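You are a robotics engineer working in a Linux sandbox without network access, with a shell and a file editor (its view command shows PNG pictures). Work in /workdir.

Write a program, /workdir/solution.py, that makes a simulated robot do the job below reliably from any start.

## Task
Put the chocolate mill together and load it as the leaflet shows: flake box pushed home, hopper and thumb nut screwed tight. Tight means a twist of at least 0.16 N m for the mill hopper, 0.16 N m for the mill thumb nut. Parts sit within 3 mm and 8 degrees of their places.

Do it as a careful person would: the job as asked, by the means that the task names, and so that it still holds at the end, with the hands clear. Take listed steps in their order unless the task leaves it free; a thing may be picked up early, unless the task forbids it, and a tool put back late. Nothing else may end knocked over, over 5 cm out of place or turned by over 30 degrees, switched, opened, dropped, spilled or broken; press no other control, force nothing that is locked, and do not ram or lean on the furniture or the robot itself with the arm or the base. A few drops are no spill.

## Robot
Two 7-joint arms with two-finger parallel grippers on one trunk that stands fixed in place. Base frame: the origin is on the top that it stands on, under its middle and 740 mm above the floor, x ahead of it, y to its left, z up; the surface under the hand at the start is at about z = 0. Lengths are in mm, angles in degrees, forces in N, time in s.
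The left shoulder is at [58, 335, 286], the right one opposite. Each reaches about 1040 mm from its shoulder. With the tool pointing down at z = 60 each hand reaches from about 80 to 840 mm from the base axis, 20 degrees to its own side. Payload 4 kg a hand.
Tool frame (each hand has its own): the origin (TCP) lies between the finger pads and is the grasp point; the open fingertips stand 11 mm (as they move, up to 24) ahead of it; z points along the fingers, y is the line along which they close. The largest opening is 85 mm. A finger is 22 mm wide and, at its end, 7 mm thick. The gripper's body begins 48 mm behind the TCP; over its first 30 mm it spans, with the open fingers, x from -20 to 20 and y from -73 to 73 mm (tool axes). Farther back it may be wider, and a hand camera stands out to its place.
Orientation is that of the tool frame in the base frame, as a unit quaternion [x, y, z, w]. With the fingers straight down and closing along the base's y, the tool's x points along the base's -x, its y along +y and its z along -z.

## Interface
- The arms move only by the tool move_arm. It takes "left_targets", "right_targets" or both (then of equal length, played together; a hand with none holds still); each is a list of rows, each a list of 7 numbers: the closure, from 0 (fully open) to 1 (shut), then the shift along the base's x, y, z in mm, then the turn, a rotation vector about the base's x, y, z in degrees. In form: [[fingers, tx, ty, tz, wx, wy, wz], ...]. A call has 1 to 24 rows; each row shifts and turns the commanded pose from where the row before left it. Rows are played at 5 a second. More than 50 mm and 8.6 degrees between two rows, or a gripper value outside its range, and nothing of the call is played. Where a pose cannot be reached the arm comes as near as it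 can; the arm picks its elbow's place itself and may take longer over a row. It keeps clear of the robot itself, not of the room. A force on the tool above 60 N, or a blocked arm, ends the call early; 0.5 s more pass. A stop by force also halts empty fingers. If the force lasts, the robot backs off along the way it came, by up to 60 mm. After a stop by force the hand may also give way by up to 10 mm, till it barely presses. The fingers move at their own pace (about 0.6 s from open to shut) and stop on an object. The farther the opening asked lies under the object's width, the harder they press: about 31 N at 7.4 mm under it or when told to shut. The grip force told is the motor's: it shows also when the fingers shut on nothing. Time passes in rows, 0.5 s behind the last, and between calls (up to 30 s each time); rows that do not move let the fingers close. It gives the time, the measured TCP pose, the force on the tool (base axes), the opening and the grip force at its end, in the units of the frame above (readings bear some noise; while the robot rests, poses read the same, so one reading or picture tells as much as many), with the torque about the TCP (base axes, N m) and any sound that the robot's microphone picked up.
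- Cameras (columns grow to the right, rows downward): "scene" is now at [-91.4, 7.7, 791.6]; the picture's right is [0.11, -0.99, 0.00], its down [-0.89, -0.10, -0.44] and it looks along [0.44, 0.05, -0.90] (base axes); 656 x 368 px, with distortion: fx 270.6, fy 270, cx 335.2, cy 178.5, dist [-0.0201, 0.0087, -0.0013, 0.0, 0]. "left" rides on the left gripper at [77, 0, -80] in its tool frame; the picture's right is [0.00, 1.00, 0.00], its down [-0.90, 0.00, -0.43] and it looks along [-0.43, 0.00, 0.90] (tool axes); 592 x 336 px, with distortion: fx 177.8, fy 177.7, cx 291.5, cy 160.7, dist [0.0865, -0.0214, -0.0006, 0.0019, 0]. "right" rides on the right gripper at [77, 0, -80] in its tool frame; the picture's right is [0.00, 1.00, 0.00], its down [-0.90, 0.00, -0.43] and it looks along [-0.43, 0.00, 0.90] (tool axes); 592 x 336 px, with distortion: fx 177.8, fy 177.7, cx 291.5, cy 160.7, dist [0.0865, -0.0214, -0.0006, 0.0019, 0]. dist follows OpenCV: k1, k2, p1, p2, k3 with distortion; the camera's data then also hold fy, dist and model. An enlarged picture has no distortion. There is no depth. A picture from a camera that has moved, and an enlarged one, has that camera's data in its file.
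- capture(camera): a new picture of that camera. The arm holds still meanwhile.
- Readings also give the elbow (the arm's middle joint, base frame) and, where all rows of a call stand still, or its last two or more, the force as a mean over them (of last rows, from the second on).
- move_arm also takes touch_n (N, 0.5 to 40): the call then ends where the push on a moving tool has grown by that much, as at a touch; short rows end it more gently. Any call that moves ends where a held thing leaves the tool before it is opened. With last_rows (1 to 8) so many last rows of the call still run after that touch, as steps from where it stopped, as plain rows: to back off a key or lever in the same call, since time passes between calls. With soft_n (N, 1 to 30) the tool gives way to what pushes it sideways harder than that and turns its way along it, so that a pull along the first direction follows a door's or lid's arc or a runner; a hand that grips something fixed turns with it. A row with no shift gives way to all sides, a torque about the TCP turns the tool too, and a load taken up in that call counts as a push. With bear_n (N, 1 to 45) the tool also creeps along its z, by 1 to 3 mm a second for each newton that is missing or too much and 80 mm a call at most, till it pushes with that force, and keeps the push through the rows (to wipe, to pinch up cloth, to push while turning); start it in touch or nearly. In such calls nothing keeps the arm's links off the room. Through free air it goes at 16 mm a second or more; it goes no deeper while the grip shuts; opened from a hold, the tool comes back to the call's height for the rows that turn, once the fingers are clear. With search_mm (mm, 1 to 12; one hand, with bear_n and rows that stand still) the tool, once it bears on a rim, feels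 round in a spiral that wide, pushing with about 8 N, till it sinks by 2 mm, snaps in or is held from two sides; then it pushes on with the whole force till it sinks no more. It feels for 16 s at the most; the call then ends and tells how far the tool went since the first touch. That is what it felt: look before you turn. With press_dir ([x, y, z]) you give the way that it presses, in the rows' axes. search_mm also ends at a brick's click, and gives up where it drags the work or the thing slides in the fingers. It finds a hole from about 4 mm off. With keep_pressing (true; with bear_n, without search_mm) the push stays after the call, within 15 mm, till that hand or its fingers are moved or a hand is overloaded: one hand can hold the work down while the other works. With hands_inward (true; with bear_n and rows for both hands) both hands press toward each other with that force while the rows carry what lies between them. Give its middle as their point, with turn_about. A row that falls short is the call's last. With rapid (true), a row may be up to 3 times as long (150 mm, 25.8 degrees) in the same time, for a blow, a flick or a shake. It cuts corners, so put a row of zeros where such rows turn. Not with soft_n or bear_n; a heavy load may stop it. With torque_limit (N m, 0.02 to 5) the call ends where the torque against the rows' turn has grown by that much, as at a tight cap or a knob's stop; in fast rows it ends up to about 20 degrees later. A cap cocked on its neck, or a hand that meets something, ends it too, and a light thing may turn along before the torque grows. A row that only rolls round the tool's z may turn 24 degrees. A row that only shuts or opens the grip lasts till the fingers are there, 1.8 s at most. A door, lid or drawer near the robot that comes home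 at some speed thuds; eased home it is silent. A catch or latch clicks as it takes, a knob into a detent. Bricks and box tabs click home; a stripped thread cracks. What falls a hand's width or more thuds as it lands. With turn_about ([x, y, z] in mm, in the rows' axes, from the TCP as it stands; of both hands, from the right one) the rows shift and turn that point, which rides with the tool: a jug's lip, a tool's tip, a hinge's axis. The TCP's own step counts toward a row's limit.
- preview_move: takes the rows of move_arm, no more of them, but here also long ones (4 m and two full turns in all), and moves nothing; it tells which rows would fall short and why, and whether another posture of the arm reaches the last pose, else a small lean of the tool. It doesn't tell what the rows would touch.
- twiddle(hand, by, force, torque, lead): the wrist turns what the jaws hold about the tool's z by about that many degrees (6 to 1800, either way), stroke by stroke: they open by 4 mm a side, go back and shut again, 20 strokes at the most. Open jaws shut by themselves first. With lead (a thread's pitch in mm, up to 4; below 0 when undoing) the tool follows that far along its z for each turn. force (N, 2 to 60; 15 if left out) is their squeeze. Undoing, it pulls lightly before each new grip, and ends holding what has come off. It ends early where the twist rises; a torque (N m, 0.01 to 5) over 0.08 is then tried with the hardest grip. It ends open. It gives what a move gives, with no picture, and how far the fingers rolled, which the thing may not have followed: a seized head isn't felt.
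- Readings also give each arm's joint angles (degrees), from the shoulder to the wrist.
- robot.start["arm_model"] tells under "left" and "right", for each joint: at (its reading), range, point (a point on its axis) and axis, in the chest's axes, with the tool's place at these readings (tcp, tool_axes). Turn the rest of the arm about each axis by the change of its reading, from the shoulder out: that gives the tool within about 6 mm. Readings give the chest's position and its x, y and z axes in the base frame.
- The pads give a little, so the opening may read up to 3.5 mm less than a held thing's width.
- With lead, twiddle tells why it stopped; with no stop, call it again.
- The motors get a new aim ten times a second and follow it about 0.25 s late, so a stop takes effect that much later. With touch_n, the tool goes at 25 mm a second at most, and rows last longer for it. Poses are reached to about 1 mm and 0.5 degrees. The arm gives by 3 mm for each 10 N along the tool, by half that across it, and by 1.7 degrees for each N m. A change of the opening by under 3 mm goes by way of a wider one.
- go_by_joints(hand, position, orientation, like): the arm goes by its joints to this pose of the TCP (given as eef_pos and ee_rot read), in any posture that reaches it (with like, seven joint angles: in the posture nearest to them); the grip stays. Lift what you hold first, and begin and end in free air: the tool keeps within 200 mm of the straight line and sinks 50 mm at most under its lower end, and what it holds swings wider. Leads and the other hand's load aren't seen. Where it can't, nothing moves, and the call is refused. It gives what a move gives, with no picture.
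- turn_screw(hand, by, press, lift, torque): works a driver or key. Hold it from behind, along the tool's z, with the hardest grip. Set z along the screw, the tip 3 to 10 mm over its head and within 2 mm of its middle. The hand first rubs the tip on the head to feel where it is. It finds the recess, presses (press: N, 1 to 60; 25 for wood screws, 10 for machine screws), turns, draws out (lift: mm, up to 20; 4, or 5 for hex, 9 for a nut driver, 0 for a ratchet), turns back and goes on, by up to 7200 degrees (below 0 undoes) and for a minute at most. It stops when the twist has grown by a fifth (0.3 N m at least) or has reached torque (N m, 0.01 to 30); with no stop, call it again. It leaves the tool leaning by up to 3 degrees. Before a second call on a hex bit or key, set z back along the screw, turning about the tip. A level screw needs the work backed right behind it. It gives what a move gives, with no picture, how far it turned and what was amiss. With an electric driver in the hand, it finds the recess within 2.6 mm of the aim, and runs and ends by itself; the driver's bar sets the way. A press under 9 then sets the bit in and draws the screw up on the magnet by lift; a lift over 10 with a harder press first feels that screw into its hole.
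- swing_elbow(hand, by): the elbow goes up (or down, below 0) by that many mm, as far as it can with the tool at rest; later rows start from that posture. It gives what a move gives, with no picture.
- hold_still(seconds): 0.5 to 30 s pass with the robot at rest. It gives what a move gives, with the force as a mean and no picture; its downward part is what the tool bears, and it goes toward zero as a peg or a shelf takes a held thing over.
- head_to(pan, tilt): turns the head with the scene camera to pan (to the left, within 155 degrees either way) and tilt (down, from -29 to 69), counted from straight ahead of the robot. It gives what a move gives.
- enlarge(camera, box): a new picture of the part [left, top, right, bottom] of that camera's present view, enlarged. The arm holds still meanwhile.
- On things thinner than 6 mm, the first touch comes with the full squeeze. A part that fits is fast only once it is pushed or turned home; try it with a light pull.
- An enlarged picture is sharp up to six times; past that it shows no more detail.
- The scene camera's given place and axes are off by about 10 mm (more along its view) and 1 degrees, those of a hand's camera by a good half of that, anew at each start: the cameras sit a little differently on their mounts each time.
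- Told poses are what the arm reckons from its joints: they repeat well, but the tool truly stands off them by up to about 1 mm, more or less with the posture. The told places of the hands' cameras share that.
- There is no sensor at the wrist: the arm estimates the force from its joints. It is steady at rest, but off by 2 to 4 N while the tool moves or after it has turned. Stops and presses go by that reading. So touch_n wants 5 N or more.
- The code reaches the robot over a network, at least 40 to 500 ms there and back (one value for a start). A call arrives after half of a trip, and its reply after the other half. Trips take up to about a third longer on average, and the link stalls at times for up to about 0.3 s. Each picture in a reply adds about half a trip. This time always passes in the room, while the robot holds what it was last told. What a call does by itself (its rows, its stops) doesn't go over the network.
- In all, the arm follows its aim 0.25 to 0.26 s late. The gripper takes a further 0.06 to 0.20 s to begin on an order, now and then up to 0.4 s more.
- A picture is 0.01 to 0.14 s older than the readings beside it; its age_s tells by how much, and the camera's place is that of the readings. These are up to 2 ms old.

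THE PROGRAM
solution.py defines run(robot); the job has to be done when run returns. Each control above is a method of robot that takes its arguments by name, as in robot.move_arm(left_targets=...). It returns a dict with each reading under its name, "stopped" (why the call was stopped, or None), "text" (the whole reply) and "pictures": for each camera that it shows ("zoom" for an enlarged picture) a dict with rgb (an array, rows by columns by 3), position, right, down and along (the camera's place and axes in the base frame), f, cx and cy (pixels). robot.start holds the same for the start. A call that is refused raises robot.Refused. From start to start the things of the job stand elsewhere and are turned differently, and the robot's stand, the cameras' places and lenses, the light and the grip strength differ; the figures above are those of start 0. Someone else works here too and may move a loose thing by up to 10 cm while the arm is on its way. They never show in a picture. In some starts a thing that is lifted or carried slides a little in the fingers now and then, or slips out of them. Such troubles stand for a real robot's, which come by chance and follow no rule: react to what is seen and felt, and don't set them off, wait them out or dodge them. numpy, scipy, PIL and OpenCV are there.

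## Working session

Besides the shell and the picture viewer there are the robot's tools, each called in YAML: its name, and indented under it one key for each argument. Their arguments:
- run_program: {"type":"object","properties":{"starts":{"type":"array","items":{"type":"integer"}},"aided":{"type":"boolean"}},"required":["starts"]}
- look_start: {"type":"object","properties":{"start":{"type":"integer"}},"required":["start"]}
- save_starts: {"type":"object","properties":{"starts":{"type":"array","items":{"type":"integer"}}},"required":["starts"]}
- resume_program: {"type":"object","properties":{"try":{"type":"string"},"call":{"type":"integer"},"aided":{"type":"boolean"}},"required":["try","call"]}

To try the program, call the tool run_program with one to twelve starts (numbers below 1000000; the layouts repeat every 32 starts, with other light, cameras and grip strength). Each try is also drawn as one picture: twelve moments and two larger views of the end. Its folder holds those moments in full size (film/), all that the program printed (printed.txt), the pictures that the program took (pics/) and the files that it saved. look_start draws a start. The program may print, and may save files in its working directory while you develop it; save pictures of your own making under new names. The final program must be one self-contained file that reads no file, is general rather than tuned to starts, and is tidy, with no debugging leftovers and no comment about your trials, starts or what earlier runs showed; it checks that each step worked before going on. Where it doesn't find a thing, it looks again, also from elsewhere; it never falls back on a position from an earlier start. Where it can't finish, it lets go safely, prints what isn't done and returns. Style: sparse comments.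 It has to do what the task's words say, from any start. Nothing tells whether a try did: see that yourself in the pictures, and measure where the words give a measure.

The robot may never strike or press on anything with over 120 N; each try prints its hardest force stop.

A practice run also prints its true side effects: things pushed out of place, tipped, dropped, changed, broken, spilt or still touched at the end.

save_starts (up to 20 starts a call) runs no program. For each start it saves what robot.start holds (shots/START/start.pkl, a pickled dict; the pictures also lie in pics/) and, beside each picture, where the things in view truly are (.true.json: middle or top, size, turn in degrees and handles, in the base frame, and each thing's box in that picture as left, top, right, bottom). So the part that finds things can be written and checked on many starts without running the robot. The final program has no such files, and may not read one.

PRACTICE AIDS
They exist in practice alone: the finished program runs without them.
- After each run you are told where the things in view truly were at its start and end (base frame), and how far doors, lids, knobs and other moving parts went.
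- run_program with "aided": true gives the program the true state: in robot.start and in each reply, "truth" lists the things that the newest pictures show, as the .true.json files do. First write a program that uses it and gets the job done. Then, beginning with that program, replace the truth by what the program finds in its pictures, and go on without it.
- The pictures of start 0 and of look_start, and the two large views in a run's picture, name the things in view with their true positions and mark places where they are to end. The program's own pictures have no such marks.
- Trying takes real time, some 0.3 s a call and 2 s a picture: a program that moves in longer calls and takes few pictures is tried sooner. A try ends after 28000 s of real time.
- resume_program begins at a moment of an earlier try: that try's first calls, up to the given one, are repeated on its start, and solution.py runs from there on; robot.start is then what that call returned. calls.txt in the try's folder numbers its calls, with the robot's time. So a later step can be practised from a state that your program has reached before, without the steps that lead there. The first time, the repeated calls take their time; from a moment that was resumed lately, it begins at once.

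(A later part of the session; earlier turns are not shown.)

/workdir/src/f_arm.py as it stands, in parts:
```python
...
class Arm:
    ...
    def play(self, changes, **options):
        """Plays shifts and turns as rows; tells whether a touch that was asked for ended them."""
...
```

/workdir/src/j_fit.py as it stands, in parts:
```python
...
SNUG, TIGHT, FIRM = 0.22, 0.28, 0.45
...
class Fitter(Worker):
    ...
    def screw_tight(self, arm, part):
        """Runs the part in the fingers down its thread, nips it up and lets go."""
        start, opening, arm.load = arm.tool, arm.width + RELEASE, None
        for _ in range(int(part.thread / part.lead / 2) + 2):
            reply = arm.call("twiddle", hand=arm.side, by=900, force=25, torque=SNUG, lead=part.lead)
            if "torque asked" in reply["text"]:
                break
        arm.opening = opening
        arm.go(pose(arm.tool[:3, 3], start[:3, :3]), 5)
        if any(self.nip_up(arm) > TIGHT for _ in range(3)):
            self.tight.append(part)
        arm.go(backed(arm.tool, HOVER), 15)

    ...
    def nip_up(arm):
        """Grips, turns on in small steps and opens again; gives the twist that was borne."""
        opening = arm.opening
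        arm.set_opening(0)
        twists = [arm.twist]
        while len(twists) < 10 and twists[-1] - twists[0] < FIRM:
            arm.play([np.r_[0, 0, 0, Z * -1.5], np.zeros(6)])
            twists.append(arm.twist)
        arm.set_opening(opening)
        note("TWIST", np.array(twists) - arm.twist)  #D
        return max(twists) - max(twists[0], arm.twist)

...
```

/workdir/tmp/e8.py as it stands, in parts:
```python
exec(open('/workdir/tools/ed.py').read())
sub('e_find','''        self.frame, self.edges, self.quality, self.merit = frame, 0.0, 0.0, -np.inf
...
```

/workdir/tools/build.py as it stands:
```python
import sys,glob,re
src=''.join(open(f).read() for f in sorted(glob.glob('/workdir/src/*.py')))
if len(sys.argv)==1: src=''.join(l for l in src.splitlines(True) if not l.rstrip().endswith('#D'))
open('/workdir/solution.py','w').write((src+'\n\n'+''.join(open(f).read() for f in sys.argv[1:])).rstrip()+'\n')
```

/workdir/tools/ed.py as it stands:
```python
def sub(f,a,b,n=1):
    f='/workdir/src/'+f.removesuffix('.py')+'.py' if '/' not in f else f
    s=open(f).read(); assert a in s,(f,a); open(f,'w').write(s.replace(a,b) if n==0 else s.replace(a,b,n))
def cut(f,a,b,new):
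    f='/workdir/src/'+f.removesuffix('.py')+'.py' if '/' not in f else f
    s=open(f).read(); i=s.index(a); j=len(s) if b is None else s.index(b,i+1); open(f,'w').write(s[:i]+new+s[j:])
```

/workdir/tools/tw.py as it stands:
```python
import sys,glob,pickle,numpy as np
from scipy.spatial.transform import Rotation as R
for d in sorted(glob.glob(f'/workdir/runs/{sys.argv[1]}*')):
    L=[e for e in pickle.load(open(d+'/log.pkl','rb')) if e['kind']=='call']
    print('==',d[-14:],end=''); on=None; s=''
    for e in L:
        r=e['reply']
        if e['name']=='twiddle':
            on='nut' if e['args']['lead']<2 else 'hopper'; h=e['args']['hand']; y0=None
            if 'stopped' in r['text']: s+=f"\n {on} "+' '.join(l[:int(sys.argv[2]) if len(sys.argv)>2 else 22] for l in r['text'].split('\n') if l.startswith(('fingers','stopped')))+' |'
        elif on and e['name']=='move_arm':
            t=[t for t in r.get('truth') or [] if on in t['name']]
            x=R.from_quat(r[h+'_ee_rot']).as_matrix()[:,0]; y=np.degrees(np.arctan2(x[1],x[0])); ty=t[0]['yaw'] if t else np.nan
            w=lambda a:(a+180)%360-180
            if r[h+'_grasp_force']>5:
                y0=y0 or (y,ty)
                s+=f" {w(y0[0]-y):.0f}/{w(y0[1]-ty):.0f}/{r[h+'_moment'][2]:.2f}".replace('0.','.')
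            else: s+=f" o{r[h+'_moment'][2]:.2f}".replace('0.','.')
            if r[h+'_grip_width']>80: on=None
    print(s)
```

```bash
cd /workdir && cat src/g_room.py && sed -n 150,208p src/c_parts.py
```

```text
# ---------------------------------------------------------------- ways through the room

SWIVELS = (0, 15, -15, 30, -30, 45, -45)
LINK_ROOM = np.interp(range(28), (0, 6, 9, 14), (70, 92, 92, 70))  # along the arm; the elbow is thickest
STYLES = ("even", "roll first", "roll last", "roll midway", "straight", "by rest", "drawn in")


class Room:
    """All that the arms have to keep clear of."""

    def __init__(self, arms, things):
        self.arms, self.things = arms, things
        self.walls, self.boards, self.leaflet = [], [], None
        self.elbow_play = 15

    def other(self, arm):
        return self.arms[arm is self.arms[0]]

    def besides(self, thing, reach=np.inf):
        """The other things whose place is known, within reach of this one."""
        return [other for other in self.things if other is not thing and other.frame is not None
                and (reach == np.inf or length(other.middle - thing.middle) < reach)]

    def place(self, thing, frame):
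        """Notes a thing's pose; what is fitted to the base goes with it."""
        thing.frame, base = frame, self.things[0]
        if thing.is_loose:
            skin = apply(frame, thing.shape.skin)
            thing.frame = nudged(frame, Z * max(0, (self.ground(skin, -8) - skin[:, 2]).max()))
        for part in self.things:
            if part.fitted and base.frame is not None:
                part.frame = base.frame @ part.seat

    def on_table(self, points, margin=25):
        """Whether a loose part could lie there."""
        sheet, (ahead, far) = apply(LEAFLET_LEAN @ inverse(self.leaflet), points), self.walls[2]
        behind = (sheet[..., 0] > -5) & (np.abs(sheet[..., 1]) < 215)
        inside = np.minimum(self.wall_gap(points), points @ ahead + TABLE_DEPTH - far)
        return (inside > margin) & (points[..., 0] > -90) & ~behind

    def table_spots(self, step, margin):
        spots = np.array([(x, y, 0.0) for x in np.arange(-40, 950, step) for y in np.arange(-900, 901, step)])
        return spots[self.on_table(spots, margin)]

    def wall_gap(self, points):
        gaps = [offset - points @ normal for normal, offset in self.walls]
        gaps[0] = gaps[0] + np.clip(points[..., 2] - COUNTER_HEIGHT, 0, COUNTER_FREE)
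        return np.min(gaps, 0)

    def fixture_gap(self, points):
        gap = np.minimum(self.wall_gap(points), TRUNK.depth(points))
        if self.leaflet is not None:
            gap = np.minimum(gap, LEAFLET.depth(apply(inverse(self.leaflet), points)))
        return gap

    def ground(self, points, spare=0.0):
        """The height of the table or board under each point."""
        height = np.zeros(points.shape[:-1])
        for board in self.boards:
            over = np.abs(apply(inverse(board), points)[..., :2]).max(-1) < BOARD.high[0] + spare
            height = np.where(over, BOARD.high[2], height)
        return height

    def thing_gap(self, points, ignore=()):
        gap = 40.0
        for thing in self.things:
            if thing.frame is not None and thing not in ignore:
                near = points[length(points - thing.middle) < thing.shape.radius + gap]
                if len(near):
                    gap = min(gap, thing.shape.depth(apply(inverse(thing.frame), near)).min())
        return gap

    def arm_is_clear(self, arm, angles, other_bulk):
        links = arm.links(angles)[12:]
        return (within_range(angles) and (self.fixture_gap(links) > LINK_ROOM).all()
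                and cdist(links, other_bulk).min() > 2 * LINK_RADIUS + 20
                and cdist(links[-12:], arm.links(angles)[:12]).min() > 2 * LINK_RADIUS + 10)

    def hand_gap(self, tool, width, load=None, ignore=()):
        """The room that the hand and its load have, less what fixtures need to spare."""
        points = hand_model(round(width))[1]
        points = apply(tool, points if load is None else np.concatenate([points, load]))
        if (points[:, 2] - self.ground(points, 2.5)).min() < 1.2:
            return -1.0
        sparse = points[::5]
        low = sparse[sparse[:, 2] < 340, :2]
        columns = min(length(low - arm.shoulder[:2]).min(initial=1e3) for arm in self.arms) - LINK_RADIUS
        return min(self.fixture_gap(sparse).min() - 12, columns - 12, self.thing_gap(points, ignore))

    def reaches(self, arm, tools):
        """Whether the arm can take all these poses while the other one rests."""
        other = self.other(arm)
        bulk = other.bulk(other.rest)
        return any(all(self.arm_is_clear(arm, posture(arm.shoulder, tool, swivel), bulk) for tool in tools)
                   for swivel in SWIVELS if abs(swivel) <= self.elbow_play)

    @staticmethod
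    def sweep(arm, start, goal, style):
        """Poses on a way that turns the joints evenly between halts, or on a straight one."""
        if style == "straight":
            return straight(start, goal)
        first, last = posture(arm.shoulder, start), posture(arm.shoulder, goal)
        first[6] = arm.angles[6] + wrapped(first[6] - arm.angles[6])
        halts = {"even": [], "roll first": [first] * 2, "roll last": [last] * 2,
                 "roll midway": [(first + last) / 2] * 2, "by rest": [arm.rest] * 2,
                 "drawn in": [np.r_[end[0], arm.rest[1:]] for end in (first, last)]}[style]
        knots = [first, *(np.r_[halt[:6], end[6]] for halt, end in zip(halts, (first, last))), last]
        dense = np.concatenate([np.linspace(a, b, 16) for a, b in zip(knots, knots[1:])])
        frames = [chain(arm.shoulder, angles)[0] for angles in dense]
        steps = np.array([difference(a, b) for a, b in zip(frames, frames[1:])])
        rows = np.r_[0, np.cumsum(np.maximum(length(steps[:, :3]) / 46, length(steps[:, 3:]) / 8) + 1e-6)]
        marks = np.linspace(0, rows[-1], int(rows[-1]) + 2)[1:-1]
        frames = [chain(arm.shoulder, [np.interp(mark, rows, joint) for joint in dense.T])[0] for mark in marks]
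        return through(start, [*frames, goal], 49.5, 8.5)

    def ways(self, arm, goal):
        """Ways to the goal on which the hand and its load stay clear, the plainest and lowest first."""
        start, width = arm.tool, arm.width if arm.load else max(arm.width, arm.opening)
        load = apply(arm.held, arm.load.shape.skin[::5]) if arm.load else None
        sway = arm.load.sway(arm.held, width) if arm.load else None
        needs = [min(14, self.hand_gap(end, width, load, [arm.load]) - 2) for end in (start, goal)]

        def is_clear(tool):
            away = np.array([length(tool[:2, 3] - end[:2, 3]) for end in (start, goal)])
            if arm.load and away.min() > 15 and self.thing_gap(apply(tool, sway), [arm.load]) < 3:
                return False
            return self.hand_gap(tool, width, load, [arm.load]) > min(14, *needs + 0.15 * away)

        lowest = min(start[2, 3], goal[2, 3])
        heights = [lowest] + [height for height in (130, 180, 230, 280, 340, 400) if height > lowest + 15]
        for style, height in itertools.product(STYLES, heights):
            high_start, high_goal = (nudged(end, Z * max(0, height - end[2, 3])) for end in (start, goal))
            way = straight(start, high_start) if height > start[2, 3] else []
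            way += self.sweep(arm, high_start, high_goal, style)
            way += straight(high_goal, goal, 35) if height > goal[2, 3] else []
            if all(map(is_clear, through(start, way, 17, 5))):
                yield way

    def arm_follows(self, arm, angles, way, wring=180):
        """Whether the arm stays clear on that way, its upper arm turned by less than wring."""
        bulk = self.other(arm).bulk()
        cramped = not self.arm_is_clear(arm, angles, bulk)
        for count, frame in enumerate(way):
            angles = follow(arm.shoulder, angles, frame)
            clear = self.arm_is_clear(arm, angles, bulk) and close(chain(arm.shoulder, angles)[0], frame, 4, 2)
            cramped = cramped and not clear and count < 3
            if not clear and not cramped or abs(angles[2]) > wring:
                return False
        return True

    def route(self, arm, goal, onward, swivels):
        """A way to the goal, and the posture to take first if the present one won't do."""
        beyond, bulk = through(goal, onward), self.other(arm).bulk()
        others = [angles for angles in (posture(arm.shoulder, arm.tool, swivel) for swivel in swivels)
                  if abs(angles[6] - arm.angles[6]) < 90 and self.arm_is_clear(arm, angles, bulk)]
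        for way in self.ways(arm, goal):
            for wring, angles in itertools.product((90, 180), (None, *others)):
                if self.arm_follows(arm, arm.angles if angles is None else angles, way + beyond, wring):
                    return way, angles
        raise NoWay(f"the {arm.side} arm finds no clear way")

    def travel(self, arm, goal, onward=()):
        """Takes the hand to the goal, in a posture that suits the onward poses too.

        The arm picks its elbow's place itself, so the rest of the way is checked again after each stretch.
        """
        swivels = SWIVELS
        for _ in range(len(SWIVELS) + 3):
            way, angles = self.route(arm, goal, onward, swivels)
            if angles is not None:
                swivels = [swivel for swivel in swivels if length(posture(arm.shoulder, arm.tool, swivel) - angles) > 1]
                with contextlib.suppress(NoWay):
                    arm.take_posture(angles)
            while self.arm_follows(arm, arm.angles, way + through(goal, onward)):
                if not way:
                    return
                stretch, way = way[:12], way[12:]
                arm.trace(through(arm.tool, stretch, 49.5, 8.5))
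                if not close(arm.tool, stretch[-1], 6, 3):
                    raise Setback(f"the {arm.side} hand fell short of its goal")
            note("REPLAN", arm.side, len(way), arm.angles)  #D
        raise NoWay(f"the {arm.side} elbow strays")

    def resting_posture(self, arm):
        """Joints that hold the hand high, out to its own side as far as the walls allow."""
        def cost(angles):
            gap = self.fixture_gap(arm.bulk(angles)[20:]).min()
            return abs(angles[0] - 35 * np.sign(arm.shoulder[1])) + max(0, LINK_RADIUS + 60 - gap)
        return min((np.array([way, -8, 0, 48, 0, 104, 0.0]) for way in range(-45, 46, 5)), key=cost)

    def park(self, arm):
        rest = chain(arm.shoulder, arm.rest)[0]
        if not close(arm.tool, rest, 8, 4):
            self.travel(arm, rest)


        "steel", 0, shift(0, 0, 62), (turn(X * 138), DOWN),
        top_grips(17.8, (0, 0, 14), 8, round_spins),
        side_grips(17.8, (0, 0, 12), round_spins, [4]) + side_grips(54, (0, 0, 1), round_spins, [6]), 14)
    hopper = Thing("hopper", Shape(
        Cone(29.45, 29.45, 10.3, 47.5, paint="brass"),
        Cone(27.5, 27.5, 0.4, 10.3, rims=(1, 0), paint="brass"),
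        Cone(23.95, 23.95, 0.4, 47.5, hole=True), soft=0.4),
        "brass", 0, shift(0, 0, 64.5), (lying, DOWN),
        top_grips(59, (0, 0, 41), 33, round_spins),
        side_grips(59, (0, 0, 32), round_spins, (12, 5)) + end_grips(47, (0, 0, 24), round_spins, [-16]),
        thread=5.5, lead=2.5)
    wheel = Thing("chocolate wheel", Shape(
        Cone(22.6, 22.6, 1.4, 25.35, paint="cream"),
        Cone(21.2, 22.6, 0, 1.4, rims=(0, 0)),
        Cone(10.4, 10.4, 0, 1.4, rims=(0, 0), hole=True),
        Cone(10.4, 10.4, 1.4, 25.35, hole=True, count=28)),
        "cream", 0, shift(0, 0, 64), (lying,),
        top_grips(45.2, (0, 0, 23), 17, round_spins),
        side_grips(45.2, (0, 0, 17), round_spins, (9, 4)) + end_grips(25.4, (0, 0, 12.7), round_spins, [-6]), 33)
    plate = Thing("press plate", Shape(
        Cone(22.75, 22.75, 0.2, 4.35, paint="black"),
        Cone(12, 12, 4.35, 39.5, rims=(0, 1), paint="black", count=24),
        block(-7.15, 7.15, -7.15, 7.15, 39.5, 50.75, spacing=2, paint="black"),
        Cone(4.45, 4.45, 0, 50.75, hole=True, count=16)),
        "black", 90, shift(0, 0, 90.4), (turn(X * 107),),
        top_grips(14.4, (0, 0, 46), 40.5, range(0, 360, 90)),
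        side_grips(24, (0, 0, 27), round_spins, (10, 5)))
    crank = Thing("crank", Shape(
        Prism([(-12.9, -12.9), (12.6, -12.9), (65, -7.5), (68, -3), (68, 3), (65, 7.5), (12.6, 12.9), (-12.9, 12.9)],
              0.2, 11.8, paint="steel"),
        block(-7.8, 7.8, -7.8, 7.8, 0.2, 11.8, hole=True, spacing=2),
        Cone(4.8, 4.8, 11.8, 20.5, (0, 0), knob),
        Cone(9.6, 11, 20.5, 35.3, (1, 0), knob, paint="brown", count=24),
        Cone(11, 7, 35.3, 43, (0, 1), knob, paint="brown", count=20)),
        "brown", 360, shift(0, 0, 131), (turn(X * 86), turn(X * -86), turn(Y * 155)),
        top_grips(26, (3, 0, 7), 2.5, (0, 180)),
        side_grips(22, (CRANK_THROW, 0, 30), round_spins, (8, 5))
        + side_grips(26, (3, 0, 6), (0, 180), [4])
        + [grip for x in (20, 33) for grip in end_grips(11.6, (x, 0, 6), (-20, 0, 20, 160, 180, 200), (4, -1, -4))])
    nut = Thing("thumb nut", Shape(
        Cone(15, 15, 4.2, 15.15, paint="brass"),
        Cone(10, 10, 0, 4.2, rims=(0, 0)),
        Cone(4.35, 4.35, 0, 15.15, rims=(0, 1), hole=True, count=20)),
        "brass", 0, shift(0, 0, 143.3), (lying, DOWN),
        top_grips(30, (0, 0, 11), 5, round_spins),
        side_grips(30, (0, 0, 9.7), round_spins, (3, 0, -1.5)) + end_grips(15.2, (0, 0, 7.6), round_spins, (3, -2)),
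        thread=8, lead=1.25)
    return box, disc, hopper, wheel, plate, crank, nut


TABLE_WIDTH, TABLE_DEPTH, COUNTER_HEIGHT, COUNTER_FREE = 1200, 830, 180, 140
PASSAGE = Shape(block(-34, 34, -156, -45, DECK - 1, 80, spacing=30), block(-55, 55, -145, -45, 26, 80, spacing=30))
BOARD = Shape(block(-100, 100, -100, 100, 0, 8, spacing=8))
LEAFLET = Shape(block(-210, 210, 0, 297, -40, 0, rims=(0, 1), posts=False, spacing=12, paint="grey"))
LEAFLET_LEAN = turn(Z * -90) @ turn(X * 63)
TRUNK = Shape(Cone(52, 52, 0, 60), block(-60, 72, -28, 28, 0, 140, spacing=30),
              block(-160, 30, -35, 35, 0, 850, spacing=90))
```

```bash
cd /workdir && cat > tmp/e1.py <<'EOF'
exec(open('/workdir/tools/ed.py').read())
sub('j_fit','''        if any(self.nip_up(arm) > TIGHT for _ in range(3)):
            self.tight.append(part)
''','''        twists = [self.nip_up(arm)]
        while len(twists) < 4 and twists[-1] < FIRM - 0.04:
            twists.append(self.nip_up(arm))
        if max(twists) > TIGHT:
            self.tight.append(part)
''')
sub('j_fit','''        while len(twists) < 10 and twists[-1] - twists[0] < FIRM:
            arm.play([np.r_[0, 0, 0, Z * -1.5], np.zeros(6)])
''','''        while len(twists) < 12 and twists[-1] - twists[0] < FIRM:
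            arm.play([np.r_[0, 0, 0, Z * -1.2], np.zeros(6)])
''')
EOF
python3 tmp/e1.py && python3 tools/build.py tools/dev.py && python3 -c "import solution" && cat tools/dev.py
```

```text
import pickle as _pk, time as _time, traceback as _tb
_out=[]; _log=[]; _state={'clock':0,'truth':{}}
np.set_printoptions(precision=2,suppress=True,linewidth=200)
def note(*a): _out.append(f"{_state['clock']:6.1f} "+' '.join(f'{v:.2f}' if isinstance(v,float) else str(v) for v in a))
def P(T): return 'None' if T is None else f"{T[:3,3]} yaw {heading(T[:3,0]):.1f} tilt {angle_between(T[:3,2],Z):.1f}"
def keep(tag,thing,view,**k):
    _log.append(dict(kind='keep',tag=tag,name=thing.name,frame=thing.frame,cam=view.frame,wood=view.wood,pic=_state['pic'],call=_state['call'],**k))
class Rec:
    def __init__(s,r): s.r=r; s.start=r.start; s.Refused=r.Refused; s.n=0; _log.append(dict(kind='start',reply=r.start))
    def __getattr__(s,name):
        def f(**k):
            s.n+=1; t=_time.time()
            try: r=getattr(s.r,name)(**k)
            except s.Refused as e: note('   #',s.n,name,'REFUSED',e); _log.append(dict(kind='refused',name=name,args=k,text=str(e))); raise
            _state['clock']=r.get('clock',_state['clock']); _state['call']=s.n
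            if r.get('pictures'): _state['pic']=len(_log)
            _log.append(dict(kind='call',n=s.n,name=name,args=k,reply=r,real=_time.time()-t))
            h=k.get('hand') or ('left' if 'left_targets' in k else 'right' if 'right_targets' in k else None)
            if h:
                ex=[l[:110] for l in r['text'].split('\n') if not l.startswith(('clock','left_','right_','chest','head','left joints','right joints','truth'))]
                o={a:b for a,b in k.items() if a not in('left_targets','right_targets','hand','position','orientation','like')}
                note('   #',s.n,name[:4],h[0],len(k.get(h+'_targets',[])),o or '',r[h+'_eef_pos'],'F',r[h+'_wrist_force'],'Mz',r[h+'_moment'][2],'w',r[h+'_grip_width'],r[h+'_grasp_force'],'J',np.round(r[h+'_joint angles']).astype(int).tolist(),ex or '')
            return r
        return f
_run=run
def run(robot):
    t=_time.time(); c=_time.process_time()
    try: _run(Rec(robot))
    except Exception: note(_tb.format_exc()); print(_tb.format_exc()[-700:])
    finally:
        print('real',round(_time.time()-t),'cpu',round(_time.process_time()-c),'began',_time.strftime('%H:%M:%S',_time.gmtime(t)))
        open('out.txt','w').write('\n'.join(_out)+'\n'); _pk.dump(_log,open('log.pkl','wb'))
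```

run_program:
  starts: [48,49,50,51,52,53,96,97,98,99,100,101]
  aided: true

```text
start 48: the program ran to its end; ended at 690 s after 297 calls; force stops 0; side effects: none; picture: runs/022_start48/film.png
truly, at the start (base frame, mm): chocolate mill base middle [179.0, -47.0, 77.0], turned -44.0 degrees; mill flake box middle [405.0, 174.0, 26.0], turned -135.0 degrees; grating disc middle [60.0, 159.0, 9.0], turned -139.0 degrees; white chocolate wheel middle [545.0, -399.0, 13.0], turned -91.0 degrees; mill press plate middle [440.0, -261.0, 29.0], turned 165.0 degrees; mill hopper middle [355.0, 341.0, 29.0], turned -18.0 degrees; mill thumb nut middle [359.0, -158.0, 8.0], turned 33.0 degrees; chocolate mill leaflet middle [581.0, -70.0, 133.0], turned -89.0 degrees; marble disc board middle [318.0, 221.0, 4.0], turned -90.0 degrees; marble crank board middle [318.0, -314.0, 4.0], turned -90.0 degrees
truly, at the end (base frame, mm): chocolate mill base middle [179.0, -46.0, 77.0], turned -44.0 degrees; mill flake box middle [184.0, -40.0, 34.0], turned -44.0 degrees; grating disc middle [195.0, -30.0, 71.0], turned 173.0 degrees; white chocolate wheel middle [195.0, -30.0, 77.0], turned -7.0 degrees; mill press plate middle [194.0, -30.0, 116.0], turned 134.0 degrees; mill crank middle [215.0, -52.0, 151.0], turned -47.0 degrees; mill hopper middle [194.0, -30.0, 88.0], turned -136.0 degrees; mill thumb nut middle [194.0, -30.0, 151.0], turned 65.0 degrees
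grating disc: the left arm finds no clear way
The mill is assembled and loaded.
real 1059 cpu 73 began 03:45:41

start 49: the program ran to its end; ended at 665 s after 275 calls; force stops 0; side effects: none; picture: runs/022_start49/film.png
truly, at the start (base frame, mm): chocolate mill base middle [325.0, -70.0, 77.0], turned -92.0 degrees; mill flake box middle [293.0, -211.0, 18.0], turned -78.0 degrees; grating disc middle [259.0, 287.0, 9.0], turned 95.0 degrees; white chocolate wheel middle [401.0, -207.0, 13.0], turned 22.0 degrees; mill press plate middle [399.0, -354.0, 34.0], turned 58.0 degrees; mill crank middle [491.0, -505.0, 22.0], turned 58.0 degrees; mill hopper middle [147.0, -18.0, 24.0], turned -145.0 degrees; chocolate mill leaflet middle [577.0, -174.0, 133.0], turned -90.0 degrees; marble disc board middle [318.0, 121.0, 4.0], turned -90.0 degrees; marble crank board middle [317.0, -414.0, 4.0], turned -90.0 degrees
truly, at the end (base frame, mm): chocolate mill base middle [325.0, -70.0, 77.0], turned -92.0 degrees; mill flake box middle [333.0, -71.0, 34.0], turned -92.0 degrees; grating disc middle [348.0, -71.0, 71.0], turned 67.0 degrees; white chocolate wheel middle [348.0, -71.0, 77.0], turned 42.0 degrees; mill press plate middle [348.0, -71.0, 116.0], turned 87.0 degrees; mill crank middle [346.0, -101.0, 151.0], turned -94.0 degrees; mill hopper middle [347.0, -71.0, 88.0], turned -118.0 degrees; mill thumb nut middle [347.0, -71.0, 151.0], turned 32.0 degrees
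The mill is assembled and loaded.
real 1055 cpu 42 began 03:45:18

start 50: the program ran to its end; ended at 802 s after 309 calls; force stops 0; side effects: none; picture: runs/022_start50/film.png
truly, at the start (base frame, mm): chocolate mill base middle [177.0, -179.0, 77.0], turned -90.0 degrees; mill flake box middle [238.0, 187.0, 26.0], turned 39.0 degrees; grating disc middle [363.0, -114.0, 9.0], turned 151.0 degrees; white chocolate wheel middle [380.0, -276.0, 13.0], turned -164.0 degrees; mill press plate middle [213.0, -547.0, 34.0], turned 1.0 degrees; mill crank middle [387.0, -427.0, 28.0], turned 63.0 degrees; mill hopper middle [203.0, -42.0, 24.0], turned 132.0 degrees; mill thumb nut middle [305.0, -269.0, 8.0], turned -149.0 degrees; chocolate mill leaflet middle [563.0, -161.0, 133.0], turned -91.0 degrees; marble crank board middle [284.0, -467.0, 4.0], turned -66.0 degrees; marble disc board middle [296.0, 149.0, 4.0], turned -117.0 degrees
truly, at the end (base frame, mm): chocolate mill base middle [219.0, -179.0, 77.0], turned -91.0 degrees; mill flake box middle [227.0, -180.0, 34.0], turned -91.0 degrees; grating disc middle [242.0, -180.0, 71.0], turned 156.0 degrees; white chocolate wheel middle [242.0, -180.0, 77.0], turned -138.0 degrees; mill press plate middle [242.0, -179.0, 116.0], turned 89.0 degrees; mill crank middle [240.0, -209.0, 151.0], turned -93.0 degrees; mill hopper middle [242.0, -180.0, 88.0], turned 120.0 degrees; mill thumb nut middle [242.0, -180.0, 151.0], turned -46.0 degrees
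thumb nut: it lies otherwise than it seemed
The mill is assembled and loaded.
real 1157 cpu 52 began 03:45:45

start 51: the program ran to its end; ended at 775 s after 305 calls; force stops 0; side effects: none; picture: runs/022_start51/film.png
truly, at the start (base frame, mm): chocolate mill base middle [290.0, -85.0, 77.0], turned -133.0 degrees; mill flake box middle [453.0, 200.0, 26.0], turned -6.0 degrees; grating disc middle [260.0, 71.0, 9.0], turned -148.0 degrees; white chocolate wheel middle [430.0, -353.0, 17.0], turned 76.0 degrees; mill press plate middle [315.0, -384.0, 34.0], turned 85.0 degrees; mill crank middle [226.0, -264.0, 29.0], turned 129.0 degrees; mill hopper middle [409.0, 401.0, 24.0], turned -167.0 degrees; mill thumb nut middle [301.0, -301.0, 16.0], turned 49.0 degrees; chocolate mill leaflet middle [599.0, 33.0, 133.0], turned -90.0 degrees; marble disc board middle [368.0, 221.0, 4.0], turned -90.0 degrees; marble crank board middle [308.0, -350.0, 4.0], turned -107.0 degrees
truly, at the end (base frame, mm): chocolate mill base middle [290.0, -85.0, 77.0], turned -133.0 degrees; mill flake box middle [296.0, -91.0, 34.0], turned -133.0 degrees; grating disc middle [306.0, -100.0, 71.0], turned -166.0 degrees; white chocolate wheel middle [307.0, -100.0, 77.0], turned 155.0 degrees; mill press plate middle [307.0, -100.0, 116.0], turned -134.0 degrees; mill crank middle [286.0, -121.0, 151.0], turned -135.0 degrees; mill hopper middle [307.0, -100.0, 88.0], turned 120.0 degrees; mill thumb nut middle [307.0, -100.0, 151.0], turned 63.0 degrees
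flake box: it sits badly in the fingers
chocolate wheel: it slipped out of the fingers
press plate: it slipped out of the fingers
The mill is assembled and loaded.
real 1107 cpu 53 began 03:45:18

start 52: the program ran to its end; ended at 686 s after 277 calls; force stops 0; side effects: none; picture: runs/022_start52/film.png
truly, at the start (base frame, mm): chocolate mill base middle [274.0, -58.0, 77.0], turned 89.0 degrees; mill flake box middle [434.0, 236.0, 26.0], turned -168.0 degrees; grating disc middle [445.0, -14.0, 9.0], turned 132.0 degrees; white chocolate wheel middle [232.0, 67.0, 13.0], turned -76.0 degrees; mill press plate middle [309.0, -265.0, 34.0], turned -120.0 degrees; mill crank middle [397.0, -423.0, 30.0], turned -69.0 degrees; mill hopper middle [233.0, 370.0, 24.0], turned -125.0 degrees; mill thumb nut middle [225.0, -179.0, 8.0], turned -115.0 degrees; chocolate mill leaflet middle [618.0, -53.0, 133.0], turned -94.0 degrees; marble disc board middle [368.0, 221.0, 4.0], turned -90.0 degrees; marble crank board middle [361.0, -344.0, 4.0], turned -105.0 degrees
truly, at the end (base frame, mm): chocolate mill base middle [274.0, -58.0, 77.0], turned 89.0 degrees; mill flake box middle [265.0, -57.0, 34.0], turned 89.0 degrees; grating disc middle [251.0, -57.0, 71.0], turned 145.0 degrees; white chocolate wheel middle [250.0, -58.0, 77.0], turned -99.0 degrees; mill press plate middle [251.0, -58.0, 116.0], turned -2.0 degrees; mill crank middle [253.0, -28.0, 151.0], turned 86.0 degrees; mill hopper middle [251.0, -57.0, 88.0], turned -156.0 degrees; mill thumb nut middle [251.0, -57.0, 151.0], turned -102.0 degrees
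The mill is assembled and loaded.
real 969 cpu 45 began 03:46:18

start 53: the program ran to its end; ended at 779 s after 337 calls; force stops 0; side effects: none; picture: runs/022_start53/film.png
truly, at the start (base frame, mm): chocolate mill base middle [247.0, -83.0, 77.0], turned 88.0 degrees; mill flake box middle [442.0, -29.0, 18.0], turned 156.0 degrees; grating disc middle [587.0, 241.0, 9.0], turned -90.0 degrees; white chocolate wheel middle [398.0, -134.0, 13.0], turned 142.0 degrees; mill press plate middle [271.0, -335.0, 34.0], turned 10.0 degrees; mill crank middle [381.0, -524.0, 22.0], turned 67.0 degrees; mill hopper middle [292.0, 395.0, 24.0], turned 48.0 degrees; mill thumb nut middle [462.0, -248.0, 12.0], turned -23.0 degrees; marble disc board middle [368.0, 221.0, 4.0], turned -90.0 degrees; chocolate mill leaflet middle [617.0, -96.0, 133.0], turned -87.0 degrees; marble crank board middle [356.0, -299.0, 4.0], turned -87.0 degrees
truly, at the end (base frame, mm): chocolate mill base middle [247.0, -83.0, 77.0], turned 89.0 degrees; mill flake box middle [239.0, -83.0, 34.0], turned 88.0 degrees; grating disc middle [224.0, -83.0, 71.0], turned -128.0 degrees; white chocolate wheel middle [225.0, -83.0, 77.0], turned 155.0 degrees; mill press plate middle [224.0, -83.0, 116.0], turned -2.0 degrees; mill crank middle [226.0, -53.0, 151.0], turned 87.0 degrees; mill hopper middle [225.0, -83.0, 88.0], turned -29.0 degrees; mill thumb nut middle [225.0, -83.0, 151.0], turned -69.0 degrees
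flake box: it is no longer where it was
flake box: it is no longer where it was
flake box: it is no longer where it was
The mill is assembled and loaded.
real 1126 cpu 71 began 03:45:15

start 96: the program ran to its end; ended at 687 s after 287 calls; force stops 0; side effects: none; picture: runs/022_start96/film.png
truly, at the start (base frame, mm): chocolate mill base middle [234.0, -21.0, 77.0], turned 42.0 degrees; mill flake box middle [342.0, 184.0, 23.0], turned -88.0 degrees; grating disc middle [394.0, 427.0, 9.0], turned 24.0 degrees; white chocolate wheel middle [250.0, -412.0, 13.0], turned -40.0 degrees; mill press plate middle [559.0, -331.0, 26.0], turned -71.0 degrees; mill crank middle [233.0, -270.0, 26.0], turned -33.0 degrees; mill hopper middle [100.0, 217.0, 24.0], turned 73.0 degrees; mill thumb nut middle [394.0, -423.0, 8.0], turned -73.0 degrees; chocolate mill leaflet middle [616.0, -34.0, 133.0], turned -94.0 degrees; marble crank board middle [368.0, -264.0, 4.0], turned -90.0 degrees; marble disc board middle [269.0, 306.0, 4.0], turned -93.0 degrees
truly, at the end (base frame, mm): chocolate mill base middle [234.0, -21.0, 77.0], turned 42.0 degrees; mill flake box middle [229.0, -14.0, 34.0], turned 43.0 degrees; grating disc middle [219.0, -4.0, 71.0], turned -53.0 degrees; mill press plate middle [218.0, -5.0, 116.0], turned -48.0 degrees; mill crank middle [240.0, 16.0, 151.0], turned 41.0 degrees; mill hopper middle [219.0, -4.0, 88.0], turned 162.0 degrees; mill thumb nut middle [219.0, -4.0, 151.0], turned -10.0 degrees
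The mill is assembled and loaded.
real 1044 cpu 46 began 03:45:47

start 97: the program ran to its end; ended at 1031 s after 441 calls; force stops 0; side effects: none; picture: runs/022_start97/film.png
truly, at the start (base frame, mm): chocolate mill base middle [224.0, -40.0, 77.0], turned -54.0 degrees; mill flake box middle [328.0, 267.0, 26.0], turned 113.0 degrees; grating disc middle [436.0, 389.0, 9.0], turned -151.0 degrees; white chocolate wheel middle [199.0, -335.0, 21.0], turned 10.0 degrees; mill press plate middle [268.0, -453.0, 26.0], turned -86.0 degrees; mill crank middle [471.0, -254.0, 22.0], turned 174.0 degrees; mill hopper middle [180.0, 121.0, 24.0], turned 100.0 degrees; mill thumb nut middle [319.0, 145.0, 8.0], turned 107.0 degrees; chocolate mill leaflet middle [522.0, 33.0, 133.0], turned -90.0 degrees; marble disc board middle [277.0, 312.0, 4.0], turned -77.0 degrees; marble crank board middle [268.0, -264.0, 4.0], turned -90.0 degrees
truly, at the end (base frame, mm): chocolate mill base middle [224.0, -40.0, 77.0], turned -54.0 degrees; mill flake box middle [231.0, -36.0, 34.0], turned -54.0 degrees; grating disc middle [242.0, -28.0, 71.0], turned 133.0 degrees; mill press plate middle [242.0, -27.0, 116.0], turned -55.0 degrees; mill crank middle [259.0, -52.0, 151.0], turned -56.0 degrees; mill hopper middle [242.0, -27.0, 88.0], turned 80.0 degrees; mill thumb nut middle [242.0, -27.0, 151.0], turned 67.0 degrees
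truly, parts that move: kettle lid turns from 0 (shut) to 82 (open) degrees: -0 at the start, -0 to -0 on the way, -0 at the end
hopper: it is no longer where it was
chocolate wheel: it slipped out of the fingers
crank: it slipped out of the fingers
crank: it slipped out of the fingers
crank: it lies otherwise than it seemed
The mill is assembled and loaded.
real 1381 cpu 93 began 03:46:20

start 98: the program ran to its end; ended at 817 s after 342 calls; force stops 0; side effects: none; picture: runs/022_start98/film.png
truly, at the start (base frame, mm): chocolate mill base middle [279.0, 129.0, 77.0], turned -35.0 degrees; mill flake box middle [366.0, 313.0, 26.0], turned 66.0 degrees; grating disc middle [520.0, 322.0, 17.0], turned -55.0 degrees; white chocolate wheel middle [321.0, -51.0, 13.0], turned 17.0 degrees; mill press plate middle [49.0, -175.0, 34.0], turned -128.0 degrees; mill crank middle [229.0, -16.0, 13.0], turned -36.0 degrees; mill hopper middle [533.0, 443.0, 29.0], turned 71.0 degrees; mill thumb nut middle [143.0, 174.0, 8.0], turned -116.0 degrees; chocolate mill leaflet middle [549.0, -37.0, 133.0], turned -134.0 degrees; marble disc board middle [453.0, 352.0, 4.0], turned -119.0 degrees; marble crank board middle [145.0, -144.0, 4.0], turned -142.0 degrees
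truly, at the end (base frame, mm): chocolate mill base middle [279.0, 129.0, 77.0], turned -35.0 degrees; mill flake box middle [284.0, 136.0, 34.0], turned -35.0 degrees; grating disc middle [292.0, 147.0, 71.0], turned -94.0 degrees; mill press plate middle [293.0, 148.0, 116.0], turned -35.0 degrees; mill crank middle [317.0, 130.0, 151.0], turned -37.0 degrees; mill hopper middle [292.0, 148.0, 88.0], turned 6.0 degrees; mill thumb nut middle [292.0, 148.0, 151.0], turned -123.0 degrees
The mill is assembled and loaded.
real 1222 cpu 55 began 03:45:17

start 99: the program ran to its end; ended at 870 s after 404 calls; force stops 0; side effects: none; picture: runs/022_start99/film.png
truly, at the start (base frame, mm): chocolate mill base middle [337.0, -44.0, 77.0], turned -171.0 degrees; mill flake box middle [499.0, 251.0, 23.0], turned -34.0 degrees; grating disc middle [407.0, 139.0, 17.0], turned 138.0 degrees; white chocolate wheel middle [300.0, -342.0, 21.0], turned 161.0 degrees; mill press plate middle [487.0, -417.0, 26.0], turned 92.0 degrees; mill crank middle [456.0, -249.0, 22.0], turned -87.0 degrees; mill hopper middle [348.0, 297.0, 32.0], turned 79.0 degrees; mill thumb nut middle [348.0, -214.0, 8.0], turned -9.0 degrees; chocolate mill leaflet middle [618.0, -90.0, 133.0], turned -85.0 degrees; marble disc board middle [358.0, 208.0, 4.0], turned -104.0 degrees; marble crank board middle [296.0, -366.0, 4.0], turned -103.0 degrees
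truly, at the end (base frame, mm): chocolate mill base middle [338.0, -45.0, 77.0], turned -171.0 degrees; mill flake box middle [339.0, -53.0, 34.0], turned -171.0 degrees; grating disc middle [340.0, -67.0, 71.0], turned 107.0 degrees; white chocolate wheel middle [342.0, -67.0, 77.0], turned -165.0 degrees; mill press plate middle [341.0, -67.0, 116.0], turned 99.0 degrees; mill crank middle [311.0, -71.0, 151.0], turned -173.0 degrees; mill hopper middle [341.0, -67.0, 88.0], turned 45.0 degrees; mill thumb nut middle [341.0, -67.0, 151.0], turned 17.0 degrees
grating disc: it slipped out of the fingers
hopper: it slipped out of the fingers
chocolate wheel: it lies otherwise than it seemed
crank: it slipped out of the fingers
crank: it slipped out of the fingers
crank: it slipped out of the fingers
The mill is assembled and loaded.
real 1282 cpu 85 began 03:45:47

start 100: the program ran to its end; ended at 762 s after 338 calls; force stops 0; side effects: none; picture: runs/022_start100/film.png
truly, at the start (base frame, mm): chocolate mill base middle [208.0, 152.0, 77.0], turned -4.0 degrees; mill flake box middle [362.0, 239.0, 23.0], turned 180.0 degrees; grating disc middle [358.0, 528.0, 9.0], turned -147.0 degrees; white chocolate wheel middle [375.0, -266.0, 18.0], turned 7.0 degrees; mill press plate middle [249.0, -223.0, 34.0], turned -78.0 degrees; mill crank middle [130.0, -44.0, 22.0], turned -169.0 degrees; mill hopper middle [384.0, 382.0, 29.0], turned 36.0 degrees; mill thumb nut middle [279.0, -164.0, 16.0], turned 172.0 degrees; chocolate mill leaflet middle [513.0, 96.0, 133.0], turned -88.0 degrees; marble disc board middle [269.0, 368.0, 4.0], turned -91.0 degrees
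truly, at the end (base frame, mm): chocolate mill base middle [208.0, 152.0, 77.0], turned -4.0 degrees; mill flake box middle [209.0, 161.0, 34.0], turned -4.0 degrees; grating disc middle [211.0, 175.0, 71.0], turned 150.0 degrees; mill press plate middle [210.0, 175.0, 116.0], turned -5.0 degrees; mill crank middle [240.0, 172.0, 151.0], turned -7.0 degrees; mill hopper middle [210.0, 174.0, 88.0], turned -54.0 degrees; mill thumb nut middle [210.0, 174.0, 151.0], turned 160.0 degrees; kettle lid middle [449.0, -805.0, 385.0], turned to -0.0 degrees (shut 0.0, open 82.0)
truly, parts that move: kettle lid turns from 0 (shut) to 82 (open) degrees: -0 at the start, -0 to -0 on the way, -0 at the end
hopper: it is no longer where it was
crank: the right arm finds no clear way
thumb nut: it slipped out of the fingers
The mill is assembled and loaded.
real 1105 cpu 68 began 03:46:20

start 101: the program ran to its end; ended at 689 s after 278 calls; force stops 0; side effects: none; picture: runs/022_start101/film.png
truly, at the start (base frame, mm): chocolate mill base middle [243.0, -23.0, 77.0], turned -122.0 degrees; mill flake box middle [440.0, 136.0, 26.0], turned -20.0 degrees; grating disc middle [350.0, 397.0, 9.0], turned 72.0 degrees; white chocolate wheel middle [312.0, -298.0, 21.0], turned 135.0 degrees; mill press plate middle [227.0, -448.0, 26.0], turned 130.0 degrees; mill crank middle [456.0, -50.0, 22.0], turned 119.0 degrees; mill hopper middle [469.0, 305.0, 31.0], turned 152.0 degrees; mill thumb nut middle [358.0, -218.0, 16.0], turned 57.0 degrees; marble disc board middle [377.0, 219.0, 4.0], turned -87.0 degrees; chocolate mill leaflet middle [627.0, -74.0, 133.0], turned -90.0 degrees; marble crank board middle [380.0, -295.0, 4.0],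 turned -88.0 degrees
truly, at the end (base frame, mm): chocolate mill base middle [243.0, -23.0, 77.0], turned -123.0 degrees; mill flake box middle [250.0, -28.0, 34.0], turned -123.0 degrees; grating disc middle [262.0, -36.0, 71.0], turned -1.0 degrees; white chocolate wheel middle [262.0, -36.0, 77.0], turned 173.0 degrees; mill press plate middle [263.0, -35.0, 116.0], turned -122.0 degrees; mill crank middle [247.0, -61.0, 151.0], turned -123.0 degrees; mill hopper middle [262.0, -35.0, 88.0], turned 79.0 degrees; mill thumb nut middle [262.0, -35.0, 151.0], turned 99.0 degrees
The mill is assembled and loaded.
real 977 cpu 46 began 03:46:17
```

```bash
cd /workdir && python3 tools/tw.py 022 | cut -c1-620 | sed 's/fingers rolled: //; s/stopped: the twist at  //'; grep -h -E "BUG|leant|crack" runs/022*/out.txt | cut -c1-200 | head
```

```text
== s/022_start100
 hopper 685.0 | o-.18 0/0/-.17 0/0/.10 2/1/.24 3/2/.37 o-.15 o-.11 o-.22
 nut 553.0 | o-.08 0/0/-.04 1/1/.17 2/2/.17 3/3/.19 4/4/.28 5/5/.32 7/6/.32 8/6/.24 9/6/.20 10/6/.17 11/6/.09 13/6/.04 o-.22 13/6/-.21 14/6/.01 15/6/.00 16/6/-.03 17/6/.03 19/6/.12 20/6/.11 21/6/.08 23/6/.10 24/6/.14 25/6/.19 26/6/.19 o.06 26/6/.08 27/6/.13 29/6/-.01 30/6/-.01 31/6/-.07 32/6/-.09 34/6/-.08 35/6/-.06 36/6/-.16 37/6/.01 38/6/.24 39/6/.37 o-.03 40/6/.02 40/6/.53 o.09 o-.19 o-.03
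== s/022_start101
 hopper 696.0 | o.20 0/0/.20 1/1/.55 2/2/.65 o.15 o.11 o.31
 nut 490.0 | o.01 0/0/.15 1/1/.37 2/2/.36 3/3/.32 4/4/.40 5/6/.39 7/7/.39 8/7/.51 9/7/.30 10/7/.23 11/7/.28 13/7/.39 o.24 13/7/.25 14/7/.28 15/7/.20 17/7/.20 18/7/.14 19/7/.11 20/7/.08 22/7/-.02 23/7/-.12 24/7/-.03 25/7/.05 26/7/.41 o.08 26/7/.08 27/7/.51 27/7/.62 o-.11 o-.01 o.01
== ns/022_start48
 hopper 696.0 | o-.14 0/0/-.12 1/1/.28 2/2/.29 3/3/.20 4/4/.18 6/5/.35 o.01 6/5/-.11 7/6/.19 8/6/.13 9/6/.19 10/6/.28 12/6/.05 13/6/-.27 14/6/-.06 15/6/-.16 16/6/.09 17/6/.36 o-.15 o-.27 o-.33
 nut 563.0 | o-.05 0/0/-.06 1/0/-.04 2/0/-.06 4/0/-.09 5/-1/-.12 6/-1/-.19 7/-1/-.24 9/-1/-.26 10/0/-.10 10/0/.02 12/0/.19 13/1/.16 o-.12 13/1/-.10 14/1/.19 15/3/.20 16/4/.25 18/5/.21 19/7/.21 20/7/.39 o-.02 o-.01 o.17
== ns/022_start49
 hopper 696.0 | o-.11 0/0/-.17 1/1/.09 2/2/.09 3/3/.14 4/4/.11 5/5/.27 6/5/.28 o-.18 o-.22 o-.25
 nut 465.0 | o-.05 0/0/-.10 1/0/.14 2/0/.13 3/0/.05 5/0/.05 6/0/.10 7/0/.05 8/0/.05 10/0/.05 11/0/.01 12/0/.03 13/0/-.08 o-.04 13/0/-.07 14/0/-.05 15/0/.11 17/0/-.02 18/0/-.01 19/0/-.04 21/0/-.09 22/0/-.16 23/0/-.33 24/0/-.26 25/0/-.25 27/0/-.17 o-.07 27/0/-.15 27/0/.07 28/0/.32 o-.03 29/0/-.11 30/0/.13 31/2/.11 32/3/.10 33/4/.11 34/5/.08 35/5/.21 37/5/.26 38/5/.32 39/5/.28 40/5/.35 o-.08 o-.16 o.06
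== ns/022_start50
 hopper 713.0 | o.01 0/0/.02 1/1/.29 2/3/.25 3/3/.32 3/3/1.03 o.10 o-.07 o-.09
 nut 515.0 | o-.07 0/0/-.02 0/0/.31 2/2/.18 3/3/.22 4/4/.09 5/5/.05 7/6/.07 7/7/-.05 9/7/-.08 10/7/.07 11/7/.14 13/7/.18 o-.06 13/7/-.01 14/7/.20 15/7/.25 16/7/.11 17/7/.07 19/7/.06 20/7/.08 21/7/-.12 22/7/-.13 24/7/-.14 25/7/-.02 26/7/-.14 o-.21 26/7/-.23 27/7/-.18 29/7/-.27 30/7/-.21 31/7/-.30 32/7/-.16 34/7/-.37 35/7/-.34 36/7/-.08 37/7/-.03 38/7/.12 39/7/.29 o-.13 o-.22 o-.08
== ns/022_start51
 hopper 712.0 | o-.18 0/0/-.09 0/1/.23 2/2/.25 3/3/.18 4/4/.27 5/5/.20 6/7/.15 7/7/.32 9/7/.20 10/7/.14 11/7/.06 12/7/.07 o-.14 o-.22 o.05
 nut 490.0 | o-.05 0/0/-.08 1/1/.24 2/2/.26 3/3/.28 4/5/.22 5/6/.20 7/7/.18 8/8/.23 9/8/.36 10/8/.29 11/8/.38 o-.10 o-.01 o.02
== ns/022_start52
 hopper 695.0 | o-.05 0/0/-.07 1/1/.24 2/2/.23 3/3/.25 4/4/.23 5/6/.27 6/7/.26 7/7/.69 o.02 o-.16 o-.10
 nut 515.0 | o-.07 0/0/-.07 1/0/.04 2/0/-.01 3/0/-.01 4/0/-.12 6/0/-.20 7/0/-.25 8/0/-.28 9/0/-.10 10/0/-.04 11/1/.05 12/2/.06 o-.20 13/2/-.21 14/3/.08 15/4/.03 16/6/.08 17/7/.10 18/8/.22 19/8/.36 o-.24 o-.32 o-.30
== ns/022_start53
 hopper 696.0 | o.04 0/0/.01 1/0/.20 2/0/.17 3/0/.20 4/0/.17 5/0/.32 7/2/.33 8/3/.36 9/4/.35 10/5/.29 11/6/.33 12/7/.51 o-.02 o-.15 o-.09
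 nut 553.0 | o-.15 0/0/-.13 1/0/-.10 3/0/-.10 3/0/-.12 5/0/-.20 6/0/-.23 7/0/-.24 8/0/.02 9/0/.17 10/1/.18 11/2/.19 13/4/.16 o-.14 13/4/-.04 14/4/.28 15/5/.32 16/6/.50 o.00 o-.18 o-.08
== ns/022_start96
 hopper 706.0 | o-.12 0/0/-.06 0/1/.24 2/2/.15 3/3/.17 4/4/.14 4/4/.62 o-.15 o-.03 o-.21
 nut 515.0 | o-.06 0/0/-.03 1/1/.12 2/2/.12 3/3/.14 4/4/.11 6/6/.03 6/7/.05 8/8/.04 9/8/.28 10/8/.36 11/8/.26 13/8/.25 o-.21 13/8/-.23 14/8/.13 15/8/.22 o-.21 o-.16 o-.15
== ns/022_start97
 hopper 686.0 | o-.15 0/0/-.03 1/1/.28 2/2/.20 3/4/.21 4/5/.16 6/6/.14 6/7/.51 o-.10 o-.28 o-.10
 nut 516.0 | o.11 0/0/.10 1/0/.20 2/0/.17 3/0/.18 5/0/.12 6/0/.05 7/0/.01 8/0/-.05 9/0/-.01 11/0/-.04 12/0/-.06 13/0/-.04 o.08 13/0/-.04 15/0/.07 15/0/.21 16/0/.37 17/1/.37 19/3/.42 o.10 19/3/.08 20/3/.30 21/4/.28 22/5/.41 23/5/.46 24/5/.50 26/5/.46 27/5/.38 28/5/.38 29/5/.38 30/5/.39 32/5/.29 o.01 o-.11 o.01
== ns/022_start98
 hopper 700.0 | o-.13 0/0/-.13 1/0/.18 2/2/.20 3/3/.18 4/4/.16 5/5/.19 6/5/.71 o-.11 o-.15 o-.11
 nut 516.0 | o.07 0/0/.11 1/1/.41 2/2/.34 3/3/.41 4/5/.40 5/5/.35 7/5/.17 8/5/.17 9/5/.21 10/5/.24 12/5/.31 13/5/.28 o.10 13/5/.10 14/5/.30 15/5/.31 16/5/.23 18/5/.14 19/5/.06 20/5/.10 22/5/.04 22/5/.05 24/5/.15 25/5/.15 26/5/.07 o.02 26/5/-.06 27/5/.17 29/5/.03 30/5/-.04 31/5/-.10 32/5/-.06 33/5/.04 34/5/.16 35/5/.37 36/5/.39 o.01 37/5/.14 37/5/.50 39/5/.40 40/5/.31 41/5/.39 42/5/.36 44/5/.33 45/5/.37 46/5/.43 47/5/.41 48/5/.29 50/5/.37 o.07 o-.09 o.11
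== ns/022_start99
 hopper 711.0 | o-.06 0/0/-.14 1/0/-.05 2/0/.00 3/0/.22 4/1/.27 5/2/.25 7/3/.29 8/5/.24 9/5/.33 o-.06 9/5/-.08 9/5/.43 o-.12 o-.14 o-.03
 nut 500.0 | o.01 0/0/.12 1/1/.30 2/2/.43 3/4/.41 4/5/.35 6/5/.35 7/5/.31 8/5/.32 9/5/.36 10/5/.38 12/5/.33 13/5/.22 o.03 14/5/.06 14/5/.29 15/5/.17 16/5/.19 18/5/.25 19/5/.19 20/5/.23 21/5/.20 23/5/.18 24/5/.16 25/5/.08 26/5/.06 o-.14 27/5/-.11 28/5/-.03 29/5/-.01 30/5/.03 31/5/.06 32/5/.03 34/5/.05 35/5/.10 36/5/.10 37/5/.11 39/5/.04 40/5/.09 o.12 40/5/.07 41/5/.04 43/5/.08 44/5/.04 45/5/.07 46/5/.22 46/5/.27 48/5/.41 49/5/.48 50/5/.45 51/5/.48 52/5/.47 o.16 o.05 o-.01
```

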